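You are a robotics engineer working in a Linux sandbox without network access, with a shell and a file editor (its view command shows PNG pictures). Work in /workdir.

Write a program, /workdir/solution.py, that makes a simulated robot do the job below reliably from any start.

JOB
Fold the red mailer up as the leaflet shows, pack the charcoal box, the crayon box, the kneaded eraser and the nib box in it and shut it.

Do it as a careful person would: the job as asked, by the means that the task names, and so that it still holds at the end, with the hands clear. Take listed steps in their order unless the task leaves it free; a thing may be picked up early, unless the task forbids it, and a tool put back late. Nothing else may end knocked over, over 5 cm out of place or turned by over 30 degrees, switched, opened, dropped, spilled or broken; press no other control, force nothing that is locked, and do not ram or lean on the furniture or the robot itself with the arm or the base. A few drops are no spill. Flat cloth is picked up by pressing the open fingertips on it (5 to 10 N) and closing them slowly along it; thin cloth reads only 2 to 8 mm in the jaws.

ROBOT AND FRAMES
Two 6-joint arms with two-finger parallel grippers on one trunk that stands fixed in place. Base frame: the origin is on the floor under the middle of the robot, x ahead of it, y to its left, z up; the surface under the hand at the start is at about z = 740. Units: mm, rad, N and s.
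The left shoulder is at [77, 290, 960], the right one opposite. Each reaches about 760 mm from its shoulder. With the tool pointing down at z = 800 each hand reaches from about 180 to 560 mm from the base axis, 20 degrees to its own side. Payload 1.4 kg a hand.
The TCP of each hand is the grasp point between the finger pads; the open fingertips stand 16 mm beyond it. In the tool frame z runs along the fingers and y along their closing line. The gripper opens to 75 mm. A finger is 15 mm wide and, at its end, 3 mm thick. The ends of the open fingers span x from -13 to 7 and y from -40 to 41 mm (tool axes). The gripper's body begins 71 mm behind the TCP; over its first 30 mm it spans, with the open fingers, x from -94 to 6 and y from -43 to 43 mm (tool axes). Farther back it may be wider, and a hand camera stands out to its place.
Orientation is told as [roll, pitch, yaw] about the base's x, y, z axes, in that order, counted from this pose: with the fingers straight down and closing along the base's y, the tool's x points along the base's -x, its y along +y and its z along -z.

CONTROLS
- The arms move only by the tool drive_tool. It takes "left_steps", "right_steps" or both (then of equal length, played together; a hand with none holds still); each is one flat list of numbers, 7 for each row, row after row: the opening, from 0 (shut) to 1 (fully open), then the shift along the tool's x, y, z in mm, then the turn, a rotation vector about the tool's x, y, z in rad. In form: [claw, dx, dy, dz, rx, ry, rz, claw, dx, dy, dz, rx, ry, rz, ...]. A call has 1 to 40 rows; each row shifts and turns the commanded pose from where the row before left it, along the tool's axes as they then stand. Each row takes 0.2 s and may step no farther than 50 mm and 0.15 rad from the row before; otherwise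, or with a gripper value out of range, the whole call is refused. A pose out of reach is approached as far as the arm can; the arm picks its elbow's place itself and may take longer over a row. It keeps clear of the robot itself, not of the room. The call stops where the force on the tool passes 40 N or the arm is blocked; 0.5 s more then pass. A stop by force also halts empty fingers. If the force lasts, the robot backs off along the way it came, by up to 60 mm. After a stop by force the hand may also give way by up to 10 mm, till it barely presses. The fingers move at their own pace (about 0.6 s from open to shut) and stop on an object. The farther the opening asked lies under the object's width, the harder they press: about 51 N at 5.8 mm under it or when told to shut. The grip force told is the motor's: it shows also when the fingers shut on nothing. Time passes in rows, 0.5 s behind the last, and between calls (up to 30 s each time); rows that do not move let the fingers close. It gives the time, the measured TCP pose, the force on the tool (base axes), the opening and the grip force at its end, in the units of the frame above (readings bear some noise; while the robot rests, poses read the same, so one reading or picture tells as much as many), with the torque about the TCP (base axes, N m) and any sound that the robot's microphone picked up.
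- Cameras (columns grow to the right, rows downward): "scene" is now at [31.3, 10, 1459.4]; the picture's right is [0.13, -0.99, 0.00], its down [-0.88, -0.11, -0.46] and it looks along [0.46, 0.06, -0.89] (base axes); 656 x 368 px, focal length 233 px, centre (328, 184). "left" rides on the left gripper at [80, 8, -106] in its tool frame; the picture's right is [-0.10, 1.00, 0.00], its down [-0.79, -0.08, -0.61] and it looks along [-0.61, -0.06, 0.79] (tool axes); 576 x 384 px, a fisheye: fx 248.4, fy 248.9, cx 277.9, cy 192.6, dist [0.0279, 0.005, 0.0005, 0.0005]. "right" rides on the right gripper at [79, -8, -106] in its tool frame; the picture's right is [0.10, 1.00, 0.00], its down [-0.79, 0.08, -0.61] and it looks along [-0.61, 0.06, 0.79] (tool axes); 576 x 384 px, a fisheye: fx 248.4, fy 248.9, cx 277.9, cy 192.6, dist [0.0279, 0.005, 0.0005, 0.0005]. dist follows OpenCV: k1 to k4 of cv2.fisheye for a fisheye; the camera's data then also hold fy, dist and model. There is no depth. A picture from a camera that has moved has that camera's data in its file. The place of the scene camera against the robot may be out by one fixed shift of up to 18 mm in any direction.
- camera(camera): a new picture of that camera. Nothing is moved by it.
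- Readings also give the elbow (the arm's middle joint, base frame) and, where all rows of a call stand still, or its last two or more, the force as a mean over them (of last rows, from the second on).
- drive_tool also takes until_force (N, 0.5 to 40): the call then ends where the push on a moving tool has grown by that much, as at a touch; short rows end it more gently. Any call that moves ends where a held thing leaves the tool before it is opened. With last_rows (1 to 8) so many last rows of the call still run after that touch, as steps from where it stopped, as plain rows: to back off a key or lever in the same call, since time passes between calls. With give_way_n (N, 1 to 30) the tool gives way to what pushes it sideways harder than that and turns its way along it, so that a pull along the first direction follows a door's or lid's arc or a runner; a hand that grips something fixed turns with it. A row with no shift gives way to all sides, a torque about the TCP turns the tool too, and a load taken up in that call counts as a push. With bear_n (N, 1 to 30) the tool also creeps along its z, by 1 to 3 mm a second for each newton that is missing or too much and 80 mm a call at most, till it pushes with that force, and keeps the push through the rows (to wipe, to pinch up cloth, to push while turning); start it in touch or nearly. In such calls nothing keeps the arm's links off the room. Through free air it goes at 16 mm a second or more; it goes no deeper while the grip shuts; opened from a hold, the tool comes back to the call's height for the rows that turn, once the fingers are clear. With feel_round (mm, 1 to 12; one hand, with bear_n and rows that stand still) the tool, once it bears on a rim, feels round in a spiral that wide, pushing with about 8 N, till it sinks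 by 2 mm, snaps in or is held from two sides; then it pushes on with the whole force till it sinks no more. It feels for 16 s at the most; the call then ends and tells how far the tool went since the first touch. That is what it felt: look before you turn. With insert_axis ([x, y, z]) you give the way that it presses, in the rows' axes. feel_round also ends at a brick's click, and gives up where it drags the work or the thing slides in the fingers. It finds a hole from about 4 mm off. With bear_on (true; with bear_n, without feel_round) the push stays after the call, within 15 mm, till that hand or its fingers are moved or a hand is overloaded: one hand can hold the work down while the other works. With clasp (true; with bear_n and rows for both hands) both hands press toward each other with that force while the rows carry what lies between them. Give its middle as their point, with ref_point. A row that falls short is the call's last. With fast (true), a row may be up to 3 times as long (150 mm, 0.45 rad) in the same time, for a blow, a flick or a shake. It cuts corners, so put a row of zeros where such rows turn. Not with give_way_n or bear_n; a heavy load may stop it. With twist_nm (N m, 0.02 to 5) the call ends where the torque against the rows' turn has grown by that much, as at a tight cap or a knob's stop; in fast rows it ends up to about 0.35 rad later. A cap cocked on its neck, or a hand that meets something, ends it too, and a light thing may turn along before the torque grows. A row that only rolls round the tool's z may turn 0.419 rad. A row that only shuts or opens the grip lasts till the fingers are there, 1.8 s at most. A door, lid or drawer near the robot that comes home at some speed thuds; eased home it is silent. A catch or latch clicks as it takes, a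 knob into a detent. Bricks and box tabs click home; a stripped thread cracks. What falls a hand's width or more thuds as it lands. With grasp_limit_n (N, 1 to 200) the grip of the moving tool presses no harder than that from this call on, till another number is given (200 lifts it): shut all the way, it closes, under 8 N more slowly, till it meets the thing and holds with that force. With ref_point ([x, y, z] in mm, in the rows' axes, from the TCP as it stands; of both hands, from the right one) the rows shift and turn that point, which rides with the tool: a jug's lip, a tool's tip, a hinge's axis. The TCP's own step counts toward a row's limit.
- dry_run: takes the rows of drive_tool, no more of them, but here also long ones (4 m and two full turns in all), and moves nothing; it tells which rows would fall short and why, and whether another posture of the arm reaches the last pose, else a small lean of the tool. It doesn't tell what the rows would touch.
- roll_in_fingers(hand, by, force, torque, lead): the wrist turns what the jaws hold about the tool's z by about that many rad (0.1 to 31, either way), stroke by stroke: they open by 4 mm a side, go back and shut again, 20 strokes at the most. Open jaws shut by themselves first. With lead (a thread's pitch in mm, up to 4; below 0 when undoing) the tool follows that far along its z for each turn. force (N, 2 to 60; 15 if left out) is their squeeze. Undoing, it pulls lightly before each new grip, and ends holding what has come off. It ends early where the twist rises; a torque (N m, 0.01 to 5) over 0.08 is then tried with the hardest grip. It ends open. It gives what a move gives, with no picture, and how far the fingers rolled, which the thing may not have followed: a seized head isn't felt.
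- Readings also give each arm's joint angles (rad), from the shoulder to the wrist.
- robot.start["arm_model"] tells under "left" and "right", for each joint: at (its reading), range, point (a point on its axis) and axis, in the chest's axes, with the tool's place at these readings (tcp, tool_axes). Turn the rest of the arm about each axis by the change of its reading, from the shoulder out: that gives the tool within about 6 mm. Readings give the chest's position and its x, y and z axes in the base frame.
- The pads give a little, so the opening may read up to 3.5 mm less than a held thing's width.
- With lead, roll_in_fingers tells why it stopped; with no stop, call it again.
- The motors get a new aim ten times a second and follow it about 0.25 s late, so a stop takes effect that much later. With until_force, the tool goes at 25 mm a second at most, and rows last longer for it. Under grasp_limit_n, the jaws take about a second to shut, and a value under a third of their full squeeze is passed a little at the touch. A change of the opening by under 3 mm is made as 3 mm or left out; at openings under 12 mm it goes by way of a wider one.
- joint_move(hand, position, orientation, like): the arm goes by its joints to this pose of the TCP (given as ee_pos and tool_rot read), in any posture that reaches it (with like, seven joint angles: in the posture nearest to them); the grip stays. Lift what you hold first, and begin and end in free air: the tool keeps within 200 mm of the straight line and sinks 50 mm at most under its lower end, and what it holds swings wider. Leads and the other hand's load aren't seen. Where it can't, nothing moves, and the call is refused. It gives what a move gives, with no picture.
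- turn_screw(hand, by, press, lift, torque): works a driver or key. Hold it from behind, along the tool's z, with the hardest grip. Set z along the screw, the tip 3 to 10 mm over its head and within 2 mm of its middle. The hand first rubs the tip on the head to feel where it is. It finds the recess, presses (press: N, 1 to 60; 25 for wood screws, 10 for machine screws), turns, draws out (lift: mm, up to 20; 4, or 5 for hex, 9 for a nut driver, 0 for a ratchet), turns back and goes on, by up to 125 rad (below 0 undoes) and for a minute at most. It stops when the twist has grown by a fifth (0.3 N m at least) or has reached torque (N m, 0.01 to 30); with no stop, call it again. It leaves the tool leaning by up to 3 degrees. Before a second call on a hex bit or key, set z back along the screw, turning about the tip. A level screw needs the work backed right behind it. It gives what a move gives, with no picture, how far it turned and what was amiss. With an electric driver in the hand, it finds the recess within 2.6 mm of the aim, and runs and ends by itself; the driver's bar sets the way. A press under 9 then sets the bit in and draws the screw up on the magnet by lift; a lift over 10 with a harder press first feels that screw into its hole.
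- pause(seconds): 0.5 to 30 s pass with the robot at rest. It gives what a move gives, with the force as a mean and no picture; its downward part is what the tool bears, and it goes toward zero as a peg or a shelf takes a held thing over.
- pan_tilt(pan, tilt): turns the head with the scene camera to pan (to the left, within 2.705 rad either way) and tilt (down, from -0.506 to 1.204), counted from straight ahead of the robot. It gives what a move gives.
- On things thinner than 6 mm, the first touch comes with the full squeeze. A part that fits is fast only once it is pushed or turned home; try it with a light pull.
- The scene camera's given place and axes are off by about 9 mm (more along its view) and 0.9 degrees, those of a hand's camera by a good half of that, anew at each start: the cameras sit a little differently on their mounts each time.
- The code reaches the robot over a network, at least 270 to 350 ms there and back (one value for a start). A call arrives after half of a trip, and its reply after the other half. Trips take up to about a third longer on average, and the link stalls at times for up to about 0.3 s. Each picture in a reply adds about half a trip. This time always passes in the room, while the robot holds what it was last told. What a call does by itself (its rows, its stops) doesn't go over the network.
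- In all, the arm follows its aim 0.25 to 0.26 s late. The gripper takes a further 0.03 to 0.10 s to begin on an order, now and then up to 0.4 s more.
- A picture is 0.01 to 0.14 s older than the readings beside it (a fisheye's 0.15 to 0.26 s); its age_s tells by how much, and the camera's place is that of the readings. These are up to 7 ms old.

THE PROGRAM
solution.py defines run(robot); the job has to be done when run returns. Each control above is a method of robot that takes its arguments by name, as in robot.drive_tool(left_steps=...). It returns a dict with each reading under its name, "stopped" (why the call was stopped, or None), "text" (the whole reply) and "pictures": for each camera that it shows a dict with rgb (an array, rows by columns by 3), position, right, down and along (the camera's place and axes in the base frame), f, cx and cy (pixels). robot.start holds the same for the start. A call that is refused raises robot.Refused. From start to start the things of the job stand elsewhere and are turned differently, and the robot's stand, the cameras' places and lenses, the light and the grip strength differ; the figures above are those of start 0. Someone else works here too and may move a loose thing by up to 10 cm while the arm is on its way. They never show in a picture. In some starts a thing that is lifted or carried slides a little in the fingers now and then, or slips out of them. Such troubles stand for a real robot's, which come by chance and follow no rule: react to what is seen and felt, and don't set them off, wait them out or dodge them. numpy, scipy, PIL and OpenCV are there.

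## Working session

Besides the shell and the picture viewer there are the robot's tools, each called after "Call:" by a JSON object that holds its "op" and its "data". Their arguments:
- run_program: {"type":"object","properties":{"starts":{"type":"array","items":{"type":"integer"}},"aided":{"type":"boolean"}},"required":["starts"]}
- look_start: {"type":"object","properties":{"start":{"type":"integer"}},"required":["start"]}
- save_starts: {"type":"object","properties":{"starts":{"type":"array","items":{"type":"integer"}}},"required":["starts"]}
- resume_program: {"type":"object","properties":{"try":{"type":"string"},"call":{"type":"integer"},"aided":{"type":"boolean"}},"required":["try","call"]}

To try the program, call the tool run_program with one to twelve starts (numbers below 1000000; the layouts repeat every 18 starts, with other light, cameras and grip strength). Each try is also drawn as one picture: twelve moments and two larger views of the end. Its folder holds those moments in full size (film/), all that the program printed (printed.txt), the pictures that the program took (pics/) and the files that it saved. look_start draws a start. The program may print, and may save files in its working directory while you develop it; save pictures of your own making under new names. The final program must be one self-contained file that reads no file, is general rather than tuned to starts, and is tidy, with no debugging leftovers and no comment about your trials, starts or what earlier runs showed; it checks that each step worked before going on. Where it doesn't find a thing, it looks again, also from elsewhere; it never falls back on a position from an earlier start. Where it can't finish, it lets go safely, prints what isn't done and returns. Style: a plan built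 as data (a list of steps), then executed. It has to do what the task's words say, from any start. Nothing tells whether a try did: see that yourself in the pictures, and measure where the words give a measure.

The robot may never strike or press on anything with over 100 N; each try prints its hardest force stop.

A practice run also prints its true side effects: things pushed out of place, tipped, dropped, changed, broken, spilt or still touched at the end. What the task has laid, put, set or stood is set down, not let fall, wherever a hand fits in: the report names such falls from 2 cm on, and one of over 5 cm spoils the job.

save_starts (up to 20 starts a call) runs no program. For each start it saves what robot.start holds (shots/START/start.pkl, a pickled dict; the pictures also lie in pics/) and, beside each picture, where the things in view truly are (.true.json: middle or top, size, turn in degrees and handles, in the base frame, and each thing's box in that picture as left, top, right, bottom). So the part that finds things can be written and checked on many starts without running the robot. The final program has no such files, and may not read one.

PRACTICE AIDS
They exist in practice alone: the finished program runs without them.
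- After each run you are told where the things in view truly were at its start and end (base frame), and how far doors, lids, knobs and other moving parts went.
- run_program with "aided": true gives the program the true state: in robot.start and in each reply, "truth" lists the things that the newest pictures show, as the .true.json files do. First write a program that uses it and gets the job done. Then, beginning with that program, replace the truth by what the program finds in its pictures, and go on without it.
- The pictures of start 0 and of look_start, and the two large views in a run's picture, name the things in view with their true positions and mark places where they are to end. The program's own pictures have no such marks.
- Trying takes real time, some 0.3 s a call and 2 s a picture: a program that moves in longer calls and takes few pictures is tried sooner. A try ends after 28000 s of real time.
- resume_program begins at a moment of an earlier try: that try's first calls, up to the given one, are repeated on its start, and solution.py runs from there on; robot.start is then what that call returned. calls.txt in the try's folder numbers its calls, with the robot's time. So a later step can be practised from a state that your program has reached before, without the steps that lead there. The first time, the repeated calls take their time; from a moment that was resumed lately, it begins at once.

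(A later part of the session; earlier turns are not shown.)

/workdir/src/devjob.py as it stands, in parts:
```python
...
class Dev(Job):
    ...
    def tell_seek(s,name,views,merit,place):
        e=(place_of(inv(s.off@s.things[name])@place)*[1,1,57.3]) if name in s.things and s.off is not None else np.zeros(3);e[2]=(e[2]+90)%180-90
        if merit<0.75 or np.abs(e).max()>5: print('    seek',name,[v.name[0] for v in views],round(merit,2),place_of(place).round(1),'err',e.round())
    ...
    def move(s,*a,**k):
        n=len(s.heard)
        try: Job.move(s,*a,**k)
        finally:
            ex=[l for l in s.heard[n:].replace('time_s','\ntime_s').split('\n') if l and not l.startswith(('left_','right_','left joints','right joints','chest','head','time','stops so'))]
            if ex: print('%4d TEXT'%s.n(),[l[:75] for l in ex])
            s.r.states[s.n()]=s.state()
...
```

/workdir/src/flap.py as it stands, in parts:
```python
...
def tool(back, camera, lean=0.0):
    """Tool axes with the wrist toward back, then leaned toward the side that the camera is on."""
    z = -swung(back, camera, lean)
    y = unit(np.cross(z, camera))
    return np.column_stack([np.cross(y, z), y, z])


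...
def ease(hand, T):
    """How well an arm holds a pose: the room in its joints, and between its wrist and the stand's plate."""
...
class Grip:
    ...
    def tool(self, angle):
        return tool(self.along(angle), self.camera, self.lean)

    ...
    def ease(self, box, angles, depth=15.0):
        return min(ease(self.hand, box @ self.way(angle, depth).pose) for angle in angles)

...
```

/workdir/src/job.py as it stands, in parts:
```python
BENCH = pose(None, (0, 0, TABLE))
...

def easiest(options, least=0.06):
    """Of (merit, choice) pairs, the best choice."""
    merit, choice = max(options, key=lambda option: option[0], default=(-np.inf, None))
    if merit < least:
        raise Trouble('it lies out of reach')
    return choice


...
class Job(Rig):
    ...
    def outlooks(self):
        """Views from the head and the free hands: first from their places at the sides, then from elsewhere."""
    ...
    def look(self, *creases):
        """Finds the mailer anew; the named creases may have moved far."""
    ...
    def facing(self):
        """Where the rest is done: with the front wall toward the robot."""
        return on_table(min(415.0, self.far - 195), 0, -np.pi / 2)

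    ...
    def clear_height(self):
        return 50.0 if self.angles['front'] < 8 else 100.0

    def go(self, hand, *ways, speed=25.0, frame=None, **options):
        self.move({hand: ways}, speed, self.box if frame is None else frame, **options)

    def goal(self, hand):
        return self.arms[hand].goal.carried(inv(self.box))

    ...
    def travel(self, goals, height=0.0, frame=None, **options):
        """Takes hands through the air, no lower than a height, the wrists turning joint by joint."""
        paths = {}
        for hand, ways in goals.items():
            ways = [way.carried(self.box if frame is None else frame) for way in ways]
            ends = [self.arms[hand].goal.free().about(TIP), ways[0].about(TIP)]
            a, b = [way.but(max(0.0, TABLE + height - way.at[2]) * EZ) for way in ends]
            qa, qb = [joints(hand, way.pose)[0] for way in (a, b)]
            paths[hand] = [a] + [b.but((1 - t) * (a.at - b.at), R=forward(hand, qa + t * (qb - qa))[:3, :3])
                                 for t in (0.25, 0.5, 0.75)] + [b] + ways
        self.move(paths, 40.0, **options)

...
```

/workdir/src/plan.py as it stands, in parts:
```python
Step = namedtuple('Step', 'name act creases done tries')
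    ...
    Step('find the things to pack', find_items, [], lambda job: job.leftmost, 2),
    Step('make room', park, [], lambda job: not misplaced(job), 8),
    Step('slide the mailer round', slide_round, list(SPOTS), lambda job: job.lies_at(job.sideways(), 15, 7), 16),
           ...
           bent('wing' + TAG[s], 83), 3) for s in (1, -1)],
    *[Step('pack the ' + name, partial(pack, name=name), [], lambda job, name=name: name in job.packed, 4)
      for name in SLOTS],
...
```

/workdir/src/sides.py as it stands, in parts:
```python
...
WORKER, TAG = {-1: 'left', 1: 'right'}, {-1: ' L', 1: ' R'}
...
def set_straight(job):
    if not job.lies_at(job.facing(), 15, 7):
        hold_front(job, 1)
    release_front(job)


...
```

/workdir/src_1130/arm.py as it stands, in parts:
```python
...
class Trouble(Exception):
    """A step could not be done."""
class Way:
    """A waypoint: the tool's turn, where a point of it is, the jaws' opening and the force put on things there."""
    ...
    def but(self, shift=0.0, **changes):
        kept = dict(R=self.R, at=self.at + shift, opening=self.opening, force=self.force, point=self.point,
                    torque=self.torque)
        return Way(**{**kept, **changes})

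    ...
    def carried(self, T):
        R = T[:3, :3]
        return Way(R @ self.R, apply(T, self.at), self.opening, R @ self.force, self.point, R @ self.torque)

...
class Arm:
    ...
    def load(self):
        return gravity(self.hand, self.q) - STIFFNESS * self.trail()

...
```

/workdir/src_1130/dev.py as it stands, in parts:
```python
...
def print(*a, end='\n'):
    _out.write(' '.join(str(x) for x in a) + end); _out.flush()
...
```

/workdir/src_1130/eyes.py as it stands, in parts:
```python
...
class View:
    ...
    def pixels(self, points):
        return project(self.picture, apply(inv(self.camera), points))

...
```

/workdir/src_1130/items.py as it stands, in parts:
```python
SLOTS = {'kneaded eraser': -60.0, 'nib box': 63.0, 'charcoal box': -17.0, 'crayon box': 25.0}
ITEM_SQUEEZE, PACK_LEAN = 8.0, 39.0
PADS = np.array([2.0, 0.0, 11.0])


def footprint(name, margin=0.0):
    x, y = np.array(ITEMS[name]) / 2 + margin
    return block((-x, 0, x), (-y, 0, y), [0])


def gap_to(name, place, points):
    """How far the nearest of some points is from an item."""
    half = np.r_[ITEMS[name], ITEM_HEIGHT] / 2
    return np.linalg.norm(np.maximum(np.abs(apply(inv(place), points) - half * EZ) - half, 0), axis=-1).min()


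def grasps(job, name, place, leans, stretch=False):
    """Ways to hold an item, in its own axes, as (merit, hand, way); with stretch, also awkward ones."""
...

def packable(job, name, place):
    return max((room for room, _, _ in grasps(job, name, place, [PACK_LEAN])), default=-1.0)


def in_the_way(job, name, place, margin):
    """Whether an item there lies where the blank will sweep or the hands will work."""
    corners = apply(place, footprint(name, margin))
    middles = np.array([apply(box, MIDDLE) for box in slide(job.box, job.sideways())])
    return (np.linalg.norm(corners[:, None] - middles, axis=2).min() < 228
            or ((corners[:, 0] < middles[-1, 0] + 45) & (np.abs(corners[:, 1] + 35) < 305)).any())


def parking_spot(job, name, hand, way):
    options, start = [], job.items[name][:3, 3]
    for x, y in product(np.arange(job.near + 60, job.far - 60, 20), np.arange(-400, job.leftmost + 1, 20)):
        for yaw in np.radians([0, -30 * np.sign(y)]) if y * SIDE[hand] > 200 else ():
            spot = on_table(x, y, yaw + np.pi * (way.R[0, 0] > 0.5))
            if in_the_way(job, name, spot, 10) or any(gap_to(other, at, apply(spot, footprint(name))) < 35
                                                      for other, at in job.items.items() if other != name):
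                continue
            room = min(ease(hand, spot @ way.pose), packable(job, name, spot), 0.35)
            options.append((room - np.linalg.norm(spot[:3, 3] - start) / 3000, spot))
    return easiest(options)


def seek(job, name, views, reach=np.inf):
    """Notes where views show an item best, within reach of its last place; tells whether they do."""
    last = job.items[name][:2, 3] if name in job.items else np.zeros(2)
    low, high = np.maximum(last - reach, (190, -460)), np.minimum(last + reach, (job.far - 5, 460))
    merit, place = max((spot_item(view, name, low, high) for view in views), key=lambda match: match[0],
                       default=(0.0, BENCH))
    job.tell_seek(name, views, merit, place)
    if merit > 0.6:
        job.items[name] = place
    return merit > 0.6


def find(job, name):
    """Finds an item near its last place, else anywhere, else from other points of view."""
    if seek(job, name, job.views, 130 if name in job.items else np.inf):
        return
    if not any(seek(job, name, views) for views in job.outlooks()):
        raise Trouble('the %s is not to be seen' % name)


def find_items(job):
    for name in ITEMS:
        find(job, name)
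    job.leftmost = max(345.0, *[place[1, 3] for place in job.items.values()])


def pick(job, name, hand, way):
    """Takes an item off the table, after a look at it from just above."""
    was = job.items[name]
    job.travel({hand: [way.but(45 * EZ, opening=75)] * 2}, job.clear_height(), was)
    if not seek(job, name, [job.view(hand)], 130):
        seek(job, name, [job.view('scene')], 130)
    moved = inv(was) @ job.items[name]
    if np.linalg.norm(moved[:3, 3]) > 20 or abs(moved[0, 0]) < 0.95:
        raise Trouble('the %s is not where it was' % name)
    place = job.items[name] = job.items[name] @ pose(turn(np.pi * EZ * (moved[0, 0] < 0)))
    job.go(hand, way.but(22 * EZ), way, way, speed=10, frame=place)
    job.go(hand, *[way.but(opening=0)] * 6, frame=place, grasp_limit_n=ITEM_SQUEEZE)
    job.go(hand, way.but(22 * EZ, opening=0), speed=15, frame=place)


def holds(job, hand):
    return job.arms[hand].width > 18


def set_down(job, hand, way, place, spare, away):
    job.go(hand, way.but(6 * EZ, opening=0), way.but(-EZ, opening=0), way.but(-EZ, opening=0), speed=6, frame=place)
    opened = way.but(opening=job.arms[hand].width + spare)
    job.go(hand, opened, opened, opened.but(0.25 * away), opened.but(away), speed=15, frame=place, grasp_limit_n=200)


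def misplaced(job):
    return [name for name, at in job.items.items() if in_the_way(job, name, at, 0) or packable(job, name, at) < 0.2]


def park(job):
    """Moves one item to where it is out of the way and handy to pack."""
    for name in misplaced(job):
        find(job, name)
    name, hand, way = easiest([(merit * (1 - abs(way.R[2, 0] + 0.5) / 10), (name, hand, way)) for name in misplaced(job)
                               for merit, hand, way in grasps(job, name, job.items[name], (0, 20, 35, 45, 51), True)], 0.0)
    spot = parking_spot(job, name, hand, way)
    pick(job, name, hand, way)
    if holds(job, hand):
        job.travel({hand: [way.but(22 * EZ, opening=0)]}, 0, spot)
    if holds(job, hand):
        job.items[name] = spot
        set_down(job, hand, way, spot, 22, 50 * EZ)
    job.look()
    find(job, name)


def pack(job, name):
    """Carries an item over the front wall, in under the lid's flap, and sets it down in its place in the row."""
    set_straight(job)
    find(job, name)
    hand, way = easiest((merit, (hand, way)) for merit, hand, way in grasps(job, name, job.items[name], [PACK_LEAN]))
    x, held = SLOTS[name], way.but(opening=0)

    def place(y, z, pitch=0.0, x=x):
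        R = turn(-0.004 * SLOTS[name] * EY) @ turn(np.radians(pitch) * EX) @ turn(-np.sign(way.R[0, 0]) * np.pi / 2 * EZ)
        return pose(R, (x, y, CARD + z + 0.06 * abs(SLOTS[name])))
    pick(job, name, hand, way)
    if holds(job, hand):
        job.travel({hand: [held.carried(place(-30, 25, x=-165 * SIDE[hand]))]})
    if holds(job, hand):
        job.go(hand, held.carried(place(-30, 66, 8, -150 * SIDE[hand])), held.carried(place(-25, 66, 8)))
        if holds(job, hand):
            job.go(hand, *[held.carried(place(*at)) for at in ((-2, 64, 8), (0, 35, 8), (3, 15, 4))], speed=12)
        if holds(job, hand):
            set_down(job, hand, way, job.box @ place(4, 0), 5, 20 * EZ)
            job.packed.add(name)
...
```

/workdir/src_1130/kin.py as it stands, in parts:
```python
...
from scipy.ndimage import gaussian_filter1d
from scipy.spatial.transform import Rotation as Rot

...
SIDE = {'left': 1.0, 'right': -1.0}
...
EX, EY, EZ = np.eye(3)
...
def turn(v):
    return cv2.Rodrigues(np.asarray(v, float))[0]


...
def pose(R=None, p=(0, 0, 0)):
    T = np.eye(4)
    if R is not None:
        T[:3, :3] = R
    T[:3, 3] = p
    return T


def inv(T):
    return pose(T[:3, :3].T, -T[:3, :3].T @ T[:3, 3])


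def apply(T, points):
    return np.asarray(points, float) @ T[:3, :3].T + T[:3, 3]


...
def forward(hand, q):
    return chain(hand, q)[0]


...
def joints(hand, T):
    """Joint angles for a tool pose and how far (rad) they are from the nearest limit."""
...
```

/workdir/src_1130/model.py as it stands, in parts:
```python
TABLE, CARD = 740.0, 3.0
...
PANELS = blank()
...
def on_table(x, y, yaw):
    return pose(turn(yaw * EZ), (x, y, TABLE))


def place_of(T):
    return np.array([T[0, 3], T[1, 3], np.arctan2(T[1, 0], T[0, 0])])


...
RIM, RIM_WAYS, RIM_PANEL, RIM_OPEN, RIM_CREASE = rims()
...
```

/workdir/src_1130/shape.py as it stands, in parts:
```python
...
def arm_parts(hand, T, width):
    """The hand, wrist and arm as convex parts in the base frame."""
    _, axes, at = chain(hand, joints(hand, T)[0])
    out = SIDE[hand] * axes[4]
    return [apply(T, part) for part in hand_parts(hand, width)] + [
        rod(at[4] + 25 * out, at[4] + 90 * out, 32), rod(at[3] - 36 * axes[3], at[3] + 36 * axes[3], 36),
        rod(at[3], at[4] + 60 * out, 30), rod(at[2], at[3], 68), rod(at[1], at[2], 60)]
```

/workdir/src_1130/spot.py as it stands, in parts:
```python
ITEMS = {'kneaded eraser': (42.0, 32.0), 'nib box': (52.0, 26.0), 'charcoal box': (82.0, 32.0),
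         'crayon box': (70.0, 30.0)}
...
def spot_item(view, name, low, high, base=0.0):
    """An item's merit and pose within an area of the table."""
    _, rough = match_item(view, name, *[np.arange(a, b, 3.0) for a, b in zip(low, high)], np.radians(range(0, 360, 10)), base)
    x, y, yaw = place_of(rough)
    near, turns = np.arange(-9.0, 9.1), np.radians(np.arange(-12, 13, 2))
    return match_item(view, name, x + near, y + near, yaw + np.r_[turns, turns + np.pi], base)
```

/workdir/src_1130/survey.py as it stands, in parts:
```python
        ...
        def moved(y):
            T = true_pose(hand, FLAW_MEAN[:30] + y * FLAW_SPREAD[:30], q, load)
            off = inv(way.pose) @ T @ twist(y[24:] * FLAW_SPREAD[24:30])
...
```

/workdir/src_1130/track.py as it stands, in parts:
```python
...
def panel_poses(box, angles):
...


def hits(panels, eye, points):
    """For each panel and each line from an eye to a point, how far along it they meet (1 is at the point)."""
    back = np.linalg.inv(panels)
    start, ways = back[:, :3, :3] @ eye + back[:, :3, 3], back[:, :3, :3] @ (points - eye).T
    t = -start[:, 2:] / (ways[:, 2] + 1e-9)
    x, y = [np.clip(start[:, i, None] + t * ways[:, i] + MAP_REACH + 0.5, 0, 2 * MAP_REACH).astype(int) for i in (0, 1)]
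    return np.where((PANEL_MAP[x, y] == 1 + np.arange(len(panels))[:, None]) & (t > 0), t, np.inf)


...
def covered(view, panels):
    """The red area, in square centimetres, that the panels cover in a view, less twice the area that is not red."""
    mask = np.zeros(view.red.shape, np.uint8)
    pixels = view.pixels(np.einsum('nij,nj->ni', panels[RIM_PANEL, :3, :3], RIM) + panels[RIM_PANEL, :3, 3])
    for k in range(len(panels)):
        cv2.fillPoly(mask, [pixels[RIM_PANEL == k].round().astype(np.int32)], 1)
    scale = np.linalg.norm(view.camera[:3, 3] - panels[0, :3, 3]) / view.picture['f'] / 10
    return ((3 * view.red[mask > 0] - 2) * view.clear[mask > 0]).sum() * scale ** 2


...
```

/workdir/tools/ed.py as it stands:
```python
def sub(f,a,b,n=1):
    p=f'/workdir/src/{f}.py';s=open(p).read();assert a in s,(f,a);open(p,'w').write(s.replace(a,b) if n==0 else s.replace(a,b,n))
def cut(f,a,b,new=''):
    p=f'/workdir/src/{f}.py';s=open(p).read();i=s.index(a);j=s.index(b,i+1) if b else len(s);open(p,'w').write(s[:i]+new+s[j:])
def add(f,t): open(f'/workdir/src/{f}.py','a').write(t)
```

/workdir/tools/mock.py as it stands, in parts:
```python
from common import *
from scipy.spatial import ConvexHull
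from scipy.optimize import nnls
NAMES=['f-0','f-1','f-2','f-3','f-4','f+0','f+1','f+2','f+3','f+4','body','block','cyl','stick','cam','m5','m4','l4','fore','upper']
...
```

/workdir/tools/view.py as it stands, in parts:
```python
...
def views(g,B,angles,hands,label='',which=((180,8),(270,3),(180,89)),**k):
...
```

```bash
cd /workdir && cat /tmp/c.py; cat tools/check.py; cat tools/layouts.py | head -50; cat src/calib.py | cut -c1-200
```

```text
import sys;sys.path.insert(0,'/workdir/tools')
from common import *
use(globals(),'kin','cam','model','calib','shape','eyes','track','spot','arm','flap')
ims=[]
for st in (3,4,8,16):
    sh,lk,fl,off=pickle.load(open('runs/087_start%d/shots.pkl'%st,'rb'))
    for n,nv,before,cr,box,ang,tr in (lk[-7],lk[-4],lk[-3],lk[-2]):
        o=[]
        for m,s in sh:
            if n-nv<m<=n and s['name']=='scene':
                S=Shot.__new__(Shot);S.__dict__.update(s);S.picture=dict(s['picture'],rgb=cv2.imdecode(s['picture']['rgb'],1));v=S.view(fl);rgb=v.rgb
                G=apply(box,np.dstack([*np.meshgrid(np.arange(-110,110,.6),np.arange(70,-70,-.6)),np.full((234,367),19.)]));ims.append(np.clip(v.at(rgb,G)*1.8,0,255).astype(np.uint8)[:,:,::-1].copy())
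                for name in ITEMS:
                  o.append(name[:4])
                  for k in (1,1.25,1.55):
                    v.rgb=rgb*np.float32([1.8,1.8*k,1.8*k])
                    me,p=spot_item(v,name,box[:2,3]-(20,75),box[:2,3]+(30,75),3)
                    o.append('%.2f(%3d)'%(abs(me),place_of(inv(box)@p)[0]))
        print(st,n,*o)
mont(ims,4,sc=1)
import sys;sys.path.insert(0,'/workdir/tools')
from view import *
import traceback
os.chdir('/tmp');g={};exec(compile(open('/workdir/solution.py').read(),'/workdir/solution.py','exec'),g);g['print']=lambda *a,**k:None
from layouts import L,foot,near
from data import truth
ST=int(sys.argv[1]);m=Mock(g,ST);x=g['Job'](m);rows={h:[] for h in x.arms}
_ap=g['arm_parts']
def thin(h,T,w):
    at=g['chain'](h,g['joints'](h,T)[0])[2];return _ap(h,T,w)[:-2]+[g['rod'](at[2],at[3],45),g['rod'](at[1],at[2],45)]
g['arm_parts']=thin
orig=g['Arm'].row;total=[0];shots=[]
def row(a,w):
    r=orig(a,w);rows[a.hand].append((w.pose,w.opening,min(a.solve(w)[1],g['joints'](a.hand,a.command)[1]),a.command));return r
g['Arm'].row=row
def drive(**kw):
    n=max(map(len,rows.values()));best=(99,-1,-1);st=(99,-1,-1);low=(999,-1);room=9;far=0;total[0]+=n*.2+.9
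    S={k:v for k,v in slabs(g,x.box,x.angles).items() if x.angles['back']<=70 or k not in('lid','tuck','wing L','wing R')};names=list(S);card=((99,0,0),'');lid=((99,0,0),'')
    U={k:v for k,v in slabs(g,x.box,{**x.angles,'back':90,'tuck':max(15,x.angles['tuck'])}).items() if k in('lid','tuck','wing L','wing R')} if x.angles['back']>70 else {}
    for k in list(range(0,n,3))+[n-1]:
        P={};C={}
        for h,a in x.arms.items():
            T,o,r,c=rows[h][k] if rows[h] else (a.goal.pose,a.goal.opening,9,a.command);C[h]=g['arm_parts'](h,c,o);P[h]=g['arm_parts'](h,T,o);room=min(room,r)
            if rows[h]:
                st=min(st,closest(P[h][:-1],[STAND],99),closest(C[h][:-1],[STAND],99));low=min([low]+[(p[:,2].min()-740,i) for i,p in enumerate(P[h]) if i not in(0,5,1,6)])
                Q=np.vstack(P[h]);far=max(far,(Q[:,0]-.15*(Q[:,2]-740)).max())
        card=min([card]+[(closest([p for i,p in enumerate(P[h]) if i not in(0,1,5,6)],list(S.values()),99),h+' row %d/%d'%(k,n)) for h in rows])
        if U: lid=min([lid]+[(closest([p+1e3*(i in(0,1,5,6)) for i,p in enumerate(P[h])],list(U.values()),99),h+' row %d/%d'%(k,n)) for h in rows])
        best=min(best,closest(P['left'],P['right'],99),closest(C['left'],C['right'],99))
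    m.n+=1
    if card[0][0]<(5 if card[0][1] in(0,3) else 14): print(m.n,'card',card[1],'%.0f'%card[0][0],[n for i,n in enumerate(NAMES) if i not in(0,1,5,6)][card[0][1]],names[card[0][2]],[s.name for s in traceback.extract_stack() if 'solution' in s.filename][:2])
    if lid[0][0]<15: print(m.n,'LID',lid[1],'%.0f'%lid[0][0],NAMES[lid[0][1]],list(U)[lid[0][2]],[s.name for s in traceback.extract_stack() if 'solution' in s.filename][:2])
    if best[0]<20 or st[0]<20 or low[0]<8 or room<.08 or far>x.far-8:
        f=[s for s in traceback.extract_stack() if 'solution' in s.filename and s.name not in('move','go','travel','main')]
        print(m.n,'/'.join(s.name+':%d'%s.lineno for s in f),[h for h in rows if rows[h]],'arms %.0f %s %s'%(best[0],NAMES[best[1]],NAMES[best[2]]),'stand %.0f %s'%(st[0],NAMES[st[1]]),'low %.0f %s'%(low[0],NAMES[low[1]]),'room %.2f'%room,'far %d'%(far-x.far))
    r={'text':'left_ click','stopped':None}
    for h,a in x.arms.items():
        T=g['forward'](h,a.aim);rows[h].clear()
        r.update({h+'_ee_pos':T[:3,3],h+'_tool_rot':g['Rot'].from_matrix(T[:3,:3]@g['DOWN']).as_euler('xyz'),h+'_grip_width':max(2,a.goal.opening),h+'_force':[0,0,0],h+'_grasp_force':0})
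    m.log.append((0,0,r));return r
m.drive_tool=drive;m.pause=lambda **k:None
x.note=x.tell=x.tell_seek=x.begin=lambda *a:None
x.look=lambda *a:x.home(*[h for h in g['HANDS'] if h!=x.holder]);x.view=lambda c:None;g['seek']=lambda *a:True;g['holds']=lambda *a:True
T={}
for f in glob.glob(f'/workdir/shots/{ST}/pics/*true.json'):
    t=json.load(open(f));T.update(truth(g,t if isinstance(t,list) else t['things'],np.eye(4))['things'])
x.items={n:T[n] for n in g['ITEMS']};x.box=g['on_table'](*L[ST][:2],np.radians(L[ST][2]));x.far=float(os.environ.get('FAR',foot[ST]));x.near=near[ST];x.stand_aside()
try:
    for step in g['PLAN'][1:int(os.environ.get('LAST',99))]:
        for _ in range(step.tries):
            if not step.done(x): step.act(x);x.look()
        if not step.done(x): print('NOT DONE',step.name)
    print('ok',m.n,'calls %.0f s'%total[0])
except g['Trouble'] as e: print('call',m.n+1,e,step.name,{h:a.aim.round(2) for h,a in x.arms.items()},[s.name+':%d'%s.lineno for s in traceback.extract_tb(e.__traceback__)][1:-1])
L=[(362,-55,70),(377,3,-87),(465,150,-43),(354,-79,-129),(486,-78,139),(476,15,-107),(442,-68,85),(399,-32,93),(409,67,111),(460,33,-61),(431,23,-73),(428,-80,-77),(432,-74,-63),(410,-9,-172),(431,-78,-97),(316,-28,-79),(329,-65,-67),(464,122,-80)]
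foot=[640,725,710,655,780,705,700,710,620,800,710,730,680,680,680,600,670,655]
near=[197,254,308,191,332,293,308,233,233,359,284,263,233,245,224,203,209,269]
LINK_MASS = np.array([1.5, 1.0, 0.45, 0.4, 0.6])
STIFFNESS = np.array([80.0, 80.0, 80.0, 10.0, 10.0, 10.0])
FLAWS = {'zero': (np.zeros(6), [0.015, 0.012, 0.012, 0.04, 0.04, 0.02]),
         'sag': (0.053 / STIFFNESS, 0.012 / STIFFNESS),
         'play': (np.array([2.2, 2.2, 2.2, 1.3, 1.3, 1.3]) * 1e-3, [6e-4] * 6),
         'stand': (np.zeros(6), [0.005, 0.005, 0.005, 6, 6, 3]),
         'mount': (np.zeros(6), [0.008, 0.008, 0.008, 4, 4, 4]),
         'lens': (np.zeros(3), [1.5, 1.5, 1.0])}
FLAW_MEAN, FLAW_SPREAD = [np.concatenate([v[i] for v in FLAWS.values()]) for i in (0, 1)]


def twist(x):
    return pose(turn(x[:3]), x[3:6])


def gravity(hand, q):
    """The torque (N m) that the arm's own weight puts on each joint."""
    T, axes, at = chain(hand, q)
    centres = np.array([(at[1] + at[2]) / 2, (at[2] + at[3]) / 2, 0.2 * at[3] + 0.8 * at[4],
                        at[4] + 20 * T[:3, 2], at[4] + 75 * T[:3, 2] + 8 * T[:3, 0]])
    load = np.triu(np.ones((6, 5)), -1) * LINK_MASS
    lever = load @ centres - load.sum(1)[:, None] * at
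    return 9.81e-3 * (axes[:, 1] * lever[:, 0] - axes[:, 0] * lever[:, 1])


def true_pose(hand, flaws, q, load):
    """Where the tool truly is when the motors read q and the joints bear this load."""
    middle = pose(None, (400, 0, TABLE))
    return (middle @ twist(flaws[18:24]) @ inv(middle)
            @ forward(hand, q + flaws[:6] + flaws[6:12] * load + flaws[12:18] * np.tanh(load / 0.05)))
```

```bash
cd /workdir && grep -l "left the tool" runs/*/out.txt | head -20; python - <<'E'
import pickle,glob,re,numpy as np
for f in sorted(glob.glob('/workdir/runs/*/log.pkl')):
    try: log,_=pickle.load(open(f,'rb'))
    except Exception as e: continue
    for i,(n,kw,r) in enumerate(log):
        t=r.get('text','')
        if 'left the tool' in t or 'slid' in t or 'thud' in t:
            h='left' if 'left_steps' in kw else 'right'
            print(f.split('/')[-2],i,n,len(kw.get(h+'_steps',[]))//7,(r.get('stopped') or '')[:110],'thud' in t,r.get(h+'_ee_pos'),r.get(h+'_grip_width'),log[i-1][2].get(h+'_grip_width'))
E
```

```text
runs/027_start1/out.txt
runs/034_start1/out.txt
runs/035_start1/out.txt
runs/036_start1/out.txt
runs/050_start1/out.txt
runs/065_start1/out.txt
runs/066_start1/out.txt
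runs/067_start1/out.txt
runs/070_start1/out.txt
runs/072_start1/out.txt
runs/077_start1/out.txt
runs/079_start16/out.txt
runs/079_start4/out.txt
runs/079_start9/out.txt
runs/086_start9/out.txt
runs/087_start13/out.txt
runs/087_start16/out.txt
runs/087_start3/out.txt
runs/087_start4/out.txt
runs/087_start8/out.txt
027_start1 24 drive_tool 10 stopped in row 7 (right hand): the held thing left the tool; the commanded pose is now the measured one False [344.9, -357.7, 774.5] 4.4 30.0
028_start1 0 start 0 stopped in row 7 (right hand): the held thing left the tool; the commanded pose is now the measured one False [345.0, -357.8, 774.5] 4.4 None
034_start1 32 drive_tool 24 stopped in row 13 (right hand): the held thing left the tool; the commanded pose is now the measured one False [447.1, -266.9, 765.7] 9.6 21.8
035_start1 18 drive_tool 24 stopped in row 13 (right hand): the held thing left the tool; the commanded pose is now the measured one False [448.7, -232.7, 763.7] 9.6 21.8
036_start1 17 drive_tool 24 stopped in row 13 (right hand): the held thing left the tool; the commanded pose is now the measured one False [442.2, -211.7, 756.7] 9.6 21.8
050_start1 39 drive_tool 22 stopped in row 5 (left hand): the held thing left the tool; the commanded pose is now the measured one False [428.2, 78.7, 778.9] 16.3 None
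065_start1 92 drive_tool 6 stopped in row 6 (right hand): the held thing left the tool; the commanded pose is now the measured one False [413.9, -76.2, 824.5] 0.0 25.5
066_start1 64 drive_tool 9 stopped in row 8 (right hand): the held thing left the tool; the commanded pose is now the measured one False [423.4, -26.9, 843.7] 69.6 None
066_start1 67 drive_tool 7 stopped in row 7 (left hand): the held thing left the tool; the commanded pose is now the measured one False [415.3, 138.8, 840.2] 15.2 17.0
067_start1 17 drive_tool 2 stopped in row 2 (right hand): the held thing left the tool; the commanded pose is now the measured one False [414.2, -10.8, 841.5] 40.0 None
070_start1 141 drive_tool 10 stopped in row 9 (right hand): the held thing left the tool; the commanded pose is now the measured one False [373.7, -181.7, 779.5] 13.7 30.0
072_start1 14 drive_tool 12 stopped in row 6 (right hand): the held thing left the tool; the commanded pose is now the measured one False [396.8, -12.9, 860.1] 41.4 None
072_start1 16 drive_tool 6 stopped in row 4 (right hand): the held thing left the tool; the commanded pose is now the measured one False [393.7, -13.8, 850.3] 32.6 41.4
077_start1 242 drive_tool 26 stopped in row 15 (left hand): the held thing left the tool; the commanded pose is now the measured one False [393.2, 90.5, 779.4] 9.2 8.5
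079_start16 398 drive_tool 7 stopped in row 3 (left hand): the held thing left the tool; the commanded pose is now the measured one False [403.8, 70.8, 782.5] 15.3 None
079_start4 290 drive_tool 7 stopped in row 4 (left hand): the held thing left the tool; the commanded pose is now the measured one False [400.0, 103.8, 764.4] 15.1 None
079_start9 313 drive_tool 27 stopped in row 25 (left hand): the held thing left the tool; the commanded pose is now the measured one False [409.7, 87.3, 775.1] 9.4 None
086_start9 21 drive_tool 27 stopped in row 26 (left hand): the held thing left the tool; the commanded pose is now the measured one False [410.3, 86.3, 777.5] 9.4 None
086_start9 50 drive_tool 27 stopped in row 27 (left hand): the held thing left the tool; the commanded pose is now the measured one False [413.9, 85.5, 777.2] 9.4 None
086_start9 73 drive_tool 12 stopped in row 12 (left hand): the held thing left the tool; the commanded pose is now the measured one False [424.8, 86.7, 778.9] 24.7 None
086_start9 79 drive_tool 27 stopped in row 27 (left hand): the held thing left the tool; the commanded pose is now the measured one False [415.5, 87.0, 778.6] 9.4 None
087_start13 65 drive_tool 23 stopped in row 16 (right hand): the held thing left the tool; the commanded pose is now the measured one False [454.3, -348.0, 778.8] 0.0 25.7
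087_start13 341 drive_tool 5 stopped in row 5 (left hand): the held thing left the tool; the commanded pose is now the measured one False [391.7, 96.9, 771.5] 26.1 None
087_start13 344 drive_tool 8 stopped in row 4 (left hand): the held thing left the tool; the commanded pose is now the measured one False [392.8, 99.7, 770.9] 15.2 None
087_start13 374 drive_tool 26 stopped in row 12 (left hand): the held thing left the tool; the commanded pose is now the measured one False [395.7, 102.2, 779.6] 9.8 8.2
087_start13 375 drive_tool 4 stopped in row 1 (left hand): the held thing left the tool; the commanded pose is now the measured one False [361.1, -71.1, 783.9] 2.7 2.7
087_start13 376 drive_tool 3 stopped in row 2 (left hand): the held thing left the tool; the commanded pose is now the measured one False [359.9, -68.9, 784.7] 2.7 2.7
087_start13 380 drive_tool 27 stopped in row 26 (left hand): the held thing left the tool; the commanded pose is now the measured one False [392.5, 102.0, 761.6] 10.1 None
087_start13 407 drive_tool 26 stopped in row 12 (left hand): the held thing left the tool; the commanded pose is now the measured one False [398.5, 103.6, 780.6] 9.4 8.2
087_start13 411 drive_tool 27 stopped in row 24 (left hand): the held thing left the tool; the commanded pose is now the measured one False [392.9, 103.0, 761.3] 9.4 None
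087_start13 413 drive_tool 3 stopped in row 3 (left hand): the held thing left the tool; the commanded pose is now the measured one False [391.5, 103.2, 762.0] 9.4 9.4
087_start13 439 drive_tool 26 stopped in row 11 (left hand): the held thing left the tool; the commanded pose is now the measured one False [398.8, 103.5, 779.9] 9.4 8.2
087_start13 441 drive_tool 15 stopped in row 2 (left hand): the held thing left the tool; the commanded pose is now the measured one False [399.5, 103.2, 780.5] 9.4 12.5
087_start13 443 drive_tool 13 stopped in row 2 (left hand): the held thing left the tool; the commanded pose is now the measured one False [396.4, 105.0, 774.3] 9.4 9.8
087_start13 446 drive_tool 9 stopped in row 1 (left hand): the held thing left the tool; the commanded pose is now the measured one False [394.2, 106.2, 765.9] 9.8 9.4
087_start16 279 drive_tool 8 stopped in row 3 (left hand): the held thing left the tool; the commanded pose is now the measured one False [398.2, 69.7, 785.6] 17.2 None
087_start16 284 drive_tool 27 stopped in row 16 (left hand): the held thing left the tool; the commanded pose is now the measured one False [400.3, 72.5, 794.9] 8.8 None
087_start16 323 drive_tool 8 stopped in row 4 (right hand): the held thing left the tool; the commanded pose is now the measured one False [399.5, -100.6, 771.6] 14.8 None
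087_start3 316 drive_tool 26 stopped in row 14 (right hand): the held thing left the tool; the commanded pose is now the measured one False [393.7, -89.8, 786.3] 8.5 8.5
087_start4 351 drive_tool 27 stopped in row 13 (left hand): the held thing left the tool; the commanded pose is now the measured one False [404.2, 107.3, 778.4] 10.4 None
087_start8 107 drive_tool 17 stopped in row 17 (right hand): the held thing left the tool; the commanded pose is now the measured one False [354.3, -182.8, 794.2] 0.0 None
090_start13 143 drive_tool 7 stopped in row 3 (left hand): the held thing left the tool; the commanded pose is now the measured one False [386.3, 100.8, 767.0] 17.2 None
090_start13 146 drive_tool 26 stopped in row 13 (left hand): the held thing left the tool; the commanded pose is now the measured one False [389.5, 103.9, 780.3] 8.6 8.6
091_start13 21 drive_tool 6 stopped in row 6 (left hand): the held thing left the tool; the commanded pose is now the measured one False [391.9, 96.3, 771.0] 26.1 None
091_start13 25 drive_tool 26 stopped in row 22 (left hand): the held thing left the tool; the commanded pose is now the measured one False [387.5, 105.9, 762.3] 9.0 8.2
091_start13 29 drive_tool 27 stopped in row 27 (left hand): the held thing left the tool; the commanded pose is now the measured one False [384.9, 104.5, 767.0] 9.4 None
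```

```bash
cd /workdir && python - <<'E'
import pickle,glob,re,numpy as np
for f,i0 in (('087_start13',65),('070_start1',141)):
    log,_=pickle.load(open('/workdir/runs/%s/log.pkl'%f,'rb'))
    for i in range(i0-4,i0+3):
        n,kw,r=log[i]
        h='left' if 'left_steps' in kw else 'right'
        print(f,i,n,len(kw.get(h+'_steps',[]))//7,r.get('time_s'),(r.get('stopped') or '')[:30],r.get(h+'_ee_pos'),r.get(h+'_grip_width'))
E
sed -n 1,30p runs/087_start13/out.txt | cut -c1-170
```

```text
087_start13 61 camera 0 None  None None
087_start13 62 drive_tool 7 165.7  [447.8, -319.3, 754.9] 48.0
087_start13 63 drive_tool 8 169.5  [448.7, -318.8, 753.3] 25.7
087_start13 64 drive_tool 2 170.7  [449.6, -319.2, 777.6] 25.7
087_start13 65 drive_tool 23 175.6 stopped in row 16 (right hand) [454.3, -348.0, 778.8] 0.0
087_start13 66 drive_tool 7 177.8  [457.8, -361.6, 776.7] 0.0
087_start13 67 drive_tool 13 181.3  [330.4, 301.5, 917.7] 0.0
070_start1 137 camera 0 None  None None
070_start1 138 drive_tool 7 771.4  [339.7, -380.2, 747.7] 51.8
070_start1 139 drive_tool 8 775.5  [339.6, -379.7, 747.4] 30.0
070_start1 140 drive_tool 2 776.7  [342.0, -381.1, 770.7] 30.0
070_start1 141 drive_tool 10 779.6 stopped in row 9 (right hand): [373.7, -181.7, 779.5] 13.7
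070_start1 142 drive_tool 1 780.7  [373.9, -173.1, 780.5] 0.0
070_start1 143 drive_tool 8 783.1  [379.9, -35.7, 821.6] 0.0
== 0 find the mailer and measure the arms t=0
    28 [0.2 5.8 1.2 1.9 4.3 3.4 1.8 3.4 2.  2.1 2.  3.6 1.7 3.2 3.3 2.2 4.7 3.3 2.  3.2 1.8 3.6 2.3 2.  2.6 2.2 3.6 0.2] [419.38861542 -10.68160566  -3.00249927] 684.0
    near 251.0
== 58 find the things to pack t=142
== 58 make room t=142
    seek nib box ['r'] 0.17 [ 462.  -314.    -1.4] err [0. 0. 0.]
    seek nib box ['s'] 0.0 [ 448.  -272.    -1.5] err [0. 0. 0.]
  66 TEXT ['stopped in row 16 (right hand): the held thing left the tool; the commanded']
  70 look q 0.93 moved [1 0 0]  | true [0 0 0]  
== 70 make room t=181
  82 look q 0.93 moved [0 0 0]  | true [0 0 0]  
== 82 make room t=213
  94 look q 0.93 moved [0 0 0]  | true [0 0 0]  
== 94 make room t=242
 106 look q 0.93 moved [0 0 0]  | true [0 0 0]  
== 106 slide the mailer round t=271
 109 closed r off [ 4 -1  2] F [  0  -8 -23] w 62.0 | true [0 2 0]  
 111 pry r off [5 0 1] F [  0  -6 -22] w 51.1 | true [0 2 0]  {'tuck': 47}
 117 look q 0.94 moved [-1 -5  0] {'tuck': 21} | true [0 0 0]  {'tuck': 21}
== 117 slide the mailer round t=312
 119 taken r off [ 0 -6  5] F [ 1  1 -1] w 2.3 | true [ 1 -8  0]  {'tuck': 38}
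 121 slid r off [-3 -3  2] F [ 1  0 -4] w 2.3 | true [-2 -3  1]  {'tuck': 68}
 128 look q 0.93 moved [ -1 -10   0] {'tuck': 36} | true [-1  1  0]  {'tuck': 35}
== 128 slide the mailer round t=348
 131 closed l off [ 0 -1  3] F [ -1   9 -24] w 65.5 | true [ 0 -1  0]  
 133 pry l off [ 3 -3 -1] F [  1   7 -21] w 49.1 | true [-1  4  1]  {'front': 39}
 139 look q 0.91 moved [-1  6  1] {'front': 15} | true [0 1 0]  {'front': 17}
== 139 slide the mailer round t=384
 141 taken l off [-1  0  6] F [ 0  1 -2] w 2.3 | true [5 6 0] z 3 tilt 2 {'front': 37}
 143 slid l off [-1  2  5] F [-1  0 -4] w 2.3 | true [4 7 0]  {'front': 67}
```

```bash
cd /workdir && cp -r src src_1300 && python - <<'E'
import sys;sys.path.insert(0,'tools')
from ed import *
sub('kin','from scipy.spatial.transform','from scipy.spatial import ConvexHull\nfrom scipy.spatial.transform')
add('shape','''

def clearance(hand, way, points):
    """About how far the nearest of some points is from an arm at a waypoint."""
    hulls = [ConvexHull(part).equations for part in arm_parts(hand, way.pose, way.opening)]
    return min((points @ planes[:, :3].T + planes[:, 3]).max(1).min() for planes in hulls)
''')
sub('track','''def hits(''','''def rim_points(panels):
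    return np.einsum('nij,nj->ni', panels[RIM_PANEL, :3, :3], RIM) + panels[RIM_PANEL, :3, 3]


def hits(''')
sub('track',"view.pixels(np.einsum('nij,nj->ni', panels[RIM_PANEL, :3, :3], RIM) + panels[RIM_PANEL, :3, 3])","view.pixels(rim_points(panels))")
sub('job','''def easiest(''','''def arc(hand, a, b):
    """Waypoints along a straight line, the wrist turning joint by joint."""
    qa, qb = [joints(hand, way.pose)[0] for way in (a, b)]
    return [a] + [b.but((1 - t) * (a.at - b.at), R=forward(hand, qa + t * (qb - qa))[:3, :3]) for t in (0.25, 0.5, 0.75)] + [b]


def easiest(''')
cut('job',"            a, b = [way.but(max(0.0","        self.move(paths, 40.0","""            paths[hand] = arc(hand, *[way.but(max(0.0, TABLE + height - way.at[2]) * EZ) for way in ends]) + ways
""")
sub('job','"""Takes hands through the air, no lower than a height, the wrists turning joint by joint."""','"""Takes hands through the air, no lower than a height."""')

cut('items','def packable(','def in_the_way(','''def way_in(hand, way, x, y=4.0, yaw=0.0):
    """An item's poses from beside the box, over its side wall and in under the lid's flaps, to a place on its floor."""
    roll, spin = turn(-0.004 * x * EY), turn((yaw - np.sign(way.R[0, 0]) * np.pi / 2) * EZ)
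    stages = [(-165 * SIDE[hand], -34, 25, 0), (-150 * SIDE[hand], -34, 66, 8), (x, -29, 66, 8), (x, -6, 64, 8),
              (x, -4, 35, 8), (x, -1, 15, 4), (x, 0, 0, 0)]
    return [pose(roll @ turn(np.radians(pitch) * EX) @ spin, (across, y + ahead, CARD + up + 0.06 * abs(x)))
            for across, ahead, up, pitch in stages]


def packing_grasp(job, name, place):
    """The best way to take an item to the folded box without brushing that, as (merit, hand, way)."""
    mailer = rim_points(panel_poses(job.facing(), FOLDED))
    for room, hand, way in sorted(grasps(job, name, place, [PACK_LEAN]), key=lambda option: -option[0]):
        beside = way.carried(job.facing() @ way_in(hand, way, SLOTS[name])[0])
        path = [way.carried(place), *arc(hand, way.but(22 * EZ).carried(place), beside)[:-1]]
        if room > 0.06 and all(clearance(hand, at, mailer) > 12 for at in path):
            return room, hand, way
    return -1.0, None, None


''')
cut('items','def parking_spot(','def find_items(','''def parking_spot(job, name, hand, way):
    options, start = [], job.items[name][:3, 3]
    for x, y in product(np.arange(job.near + 60, job.far - 60, 20), np.arange(-400, job.leftmost + 1, 20)):
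        for yaw in np.radians([0, -30 * np.sign(y)]) if y * SIDE[hand] > 200 else ():
            spot = on_table(x, y, yaw + np.pi * (way.R[0, 0] > 0.5))
            if in_the_way(job, name, spot, 10) or any(gap_to(other, at, apply(spot, footprint(name))) < 35
                                                      for other, at in job.items.items() if other != name):
                continue
            room = min(ease(hand, spot @ way.pose), packing_grasp(job, name, spot)[0], 0.35)
            options.append((room - np.linalg.norm(spot[:3, 3] - start) / 3000, spot))
    return easiest(options)


def seek(job, name, views, reach=np.inf, least=0.6):
    """Notes where views show an item best, within reach of its last place; tells whether they do."""
    last = job.items[name][:2, 3] if name in job.items else np.zeros(2)
    low, high = np.maximum(last - reach, (190, -460)), np.minimum(last + reach, (job.far - 5, 460))
    merit, place = max((spot_item(view, name, low, high) for view in views), key=lambda match: match[0],
                       default=(0.0, BENCH))
    job.tell_seek(name, views, merit, place)
    seen = merit > (0.15 if np.linalg.norm(place[:2, 3] - last) < 6 else least)
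    if seen:
        job.items[name] = place
    return seen


def find(job, name):
    """Finds an item near its last place, else anywhere, else from other points of view."""
    if seek(job, name, job.views, 130 if name in job.items else np.inf):
        return
    if not any(seek(job, name, views, least=least) for least, views in zip((0.6, 0.55, 0.5, 0.45), job.outlooks())):
        raise Trouble('the %s is not to be seen' % name)


def is_inside(job, name):
    """Whether an item is seen in the box's red light, or was last known there and is seen nowhere else."""
    view, middle = copy.copy(job.views[0]), job.box[:2, 3]
    view.rgb = view.rgb * np.float32([1.8, 2.3, 2.3])
    merit, place = spot_item(view, name, middle - (30, 75), middle + (30, 75), CARD)
    job.tell_seek(name + ' inside', [view], merit, place)
    if merit > SEEN_INSIDE[name]:
        job.items[name] = place
    else:
        seek(job, name, job.views)
    return (np.abs(place_of(inv(job.box) @ job.items[name])[:2]) < (90, 50)).all()


''')
sub('items',"PADS = np.array([2.0, 0.0, 11.0])\n","""PADS = np.array([2.0, 0.0, 11.0])
SEEN_INSIDE = {'kneaded eraser': 0.5, 'nib box': 0.35, 'charcoal box': 0.25, 'crayon box': 0.95}
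FOLDED = {**dict.fromkeys(PANELS, 90.0), 'floor': 0.0, 'lid': -27.0}
""")
cut('items','def pick(','def misplaced(','''def pick(job, name, hand, way):
    """Takes an item off the table, after a look at it from just above."""
    was = job.items[name]
    job.travel({hand: [way.but(45 * EZ, opening=75)] * 2}, job.clear_height(), was)
    seen = any(seek(job, name, [job.view(camera)], 130) for camera in (hand, 'scene'))
    moved, job.misses[pick, name] = inv(was) @ job.items[name], 0 if seen else job.misses[pick, name] + 1
    if np.linalg.norm(moved[:3, 3]) > 20 or abs(moved[0, 0]) < 0.95 or job.misses[pick, name] == 1:
        raise Trouble('the %s is not seen where it was' % name)
    place = job.items[name] = job.items[name] @ pose(turn(np.pi * EZ * (moved[0, 0] < 0)))
    job.go(hand, way.but(22 * EZ), way, way, speed=10, frame=place)
    take_up(job, hand, way, place)


def take_up(job, hand, way, place):
    job.go(hand, *[way.but(opening=0)] * 6, frame=place, grasp_limit_n=ITEM_SQUEEZE)
    job.go(hand, way.but(22 * EZ, opening=0), speed=15, frame=place)


def holds(job, name, hand):
    """Whether the jaws stand as wide as the item; if so, it is noted to be where they are."""
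    held = np.abs(job.arms[hand].width - np.array(ITEMS[name])).min() < 6
    if held:
        job.items[name] = pose(job.items[name][:3, :3], (*job.arms[hand].goal.at[:2], TABLE))
    return held


def set_down(job, name, hand, way, place, spare, away):
    job.go(hand, way.but(6 * EZ, opening=0), way.but(-EZ, opening=0), way.but(-EZ, opening=0), speed=6, frame=place)
    opened, job.items[name] = way.but(opening=job.arms[hand].width + spare), place
    job.go(hand, opened, opened, opened.but(0.25 * away), opened.but(away), speed=15, frame=place, grasp_limit_n=200)


''')
cut('items','def misplaced(',None,'''def misplaced(job):
    return [name for name, at in job.items.items() if in_the_way(job, name, at, 0) or packing_grasp(job, name, at)[0] < 0.2]


def park(job, names):
    """Moves one of some items to where it is out of the way and handy to pack."""
    name, hand, way = easiest([(merit * (1 - abs(way.R[2, 0] + 0.5) / 10), (name, hand, way)) for name in names
                               for merit, hand, way in grasps(job, name, job.items[name], (0, 20, 35, 45, 51), True)], 0.0)
    spot = parking_spot(job, name, hand, way)
    pick(job, name, hand, way)
    if holds(job, name, hand):
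        job.travel({hand: [way.but(22 * EZ, opening=0)]}, 0, spot)
    if holds(job, name, hand):
        set_down(job, name, hand, way, spot, 22, 50 * EZ)
    job.look()
    find(job, name)


def make_room(job):
    for name in misplaced(job):
        find(job, name)
    park(job, misplaced(job))


def lower_in(job, name, hand, way, poses):
    """Sets what the hand holds over the box down on its floor and draws the hand out; tells whether it was still held."""
    if holds(job, name, hand):
        job.go(hand, *[way.but(opening=0).carried(at) for at in poses[3:6]], speed=12)
    held = holds(job, name, hand)
    if held:
        set_down(job, name, hand, way, job.box @ poses[6], 5, 20 * EZ)
    free = [way.but(opening=job.goal(hand).opening).carried(at) for at in poses]
    job.go(hand, *[free[4].but(-12 * EY)][:held], free[2].but(-5 * EY), free[1])
    return held


def bring_in(job, name):
    """Carries an item from the table to its place in the row; tells whether it was set down there."""
    find(job, name)
    _, hand, way = packing_grasp(job, name, job.items[name])
    if hand is None:
        park(job, [name])
        return False
    poses, held = way_in(hand, way, SLOTS[name]), way.but(opening=0)
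    pick(job, name, hand, way)
    if holds(job, name, hand):
        job.travel({hand: [held.carried(poses[0])]})
    if not holds(job, name, hand):
        return False
    job.go(hand, held.carried(poses[1]), held.carried(poses[2]))
    return lower_in(job, name, hand, way, poses)


def lay_straight(job, name):
    """Takes up an item that has fallen into the box and sets it down in its place; tells whether it did."""
    x, y, yaw = place_of(inv(job.box) @ job.items[name])
    hand = WORKER[1 if x > 0 else -1]
    way = Way(tool(EZ, EX, np.interp(y, (-35, 0), (10, PACK_LEAN))), 9.5 * EZ, ITEMS[name][1] + 11, point=PADS)
    poses = way_in(hand, way, x, y, np.clip(yaw % np.pi - np.pi / 2, -0.6, 0.6))
    job.misses[lay_straight, name] += 1
    job.travel({hand: [way.carried(at) for at in poses[1:3]]}, 90)
    job.go(hand, *[way.carried(at) for at in poses[3:]], speed=10)
    take_up(job, hand, way, job.box @ poses[6])
    return lower_in(job, name, hand, way, way_in(hand, way, SLOTS[name], min(y, 4.0)))


def pack(job, name):
    set_straight(job)
    fallen = job.misses[pack, name] and is_inside(job, name)
    job.misses[pack, name] += 1
    laid = lay_straight(job, name) if fallen else bring_in(job, name)
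    job.look()
    if is_inside(job, name) and (laid or job.misses[lay_straight, name] > 1):
        job.packed.add(name)
''')
sub('plan',"Step('make room', park,","Step('make room', make_room,")
sub('plan',"name in job.packed, 4)","name in job.packed, 6)")
E
```

```text
(no output)
```

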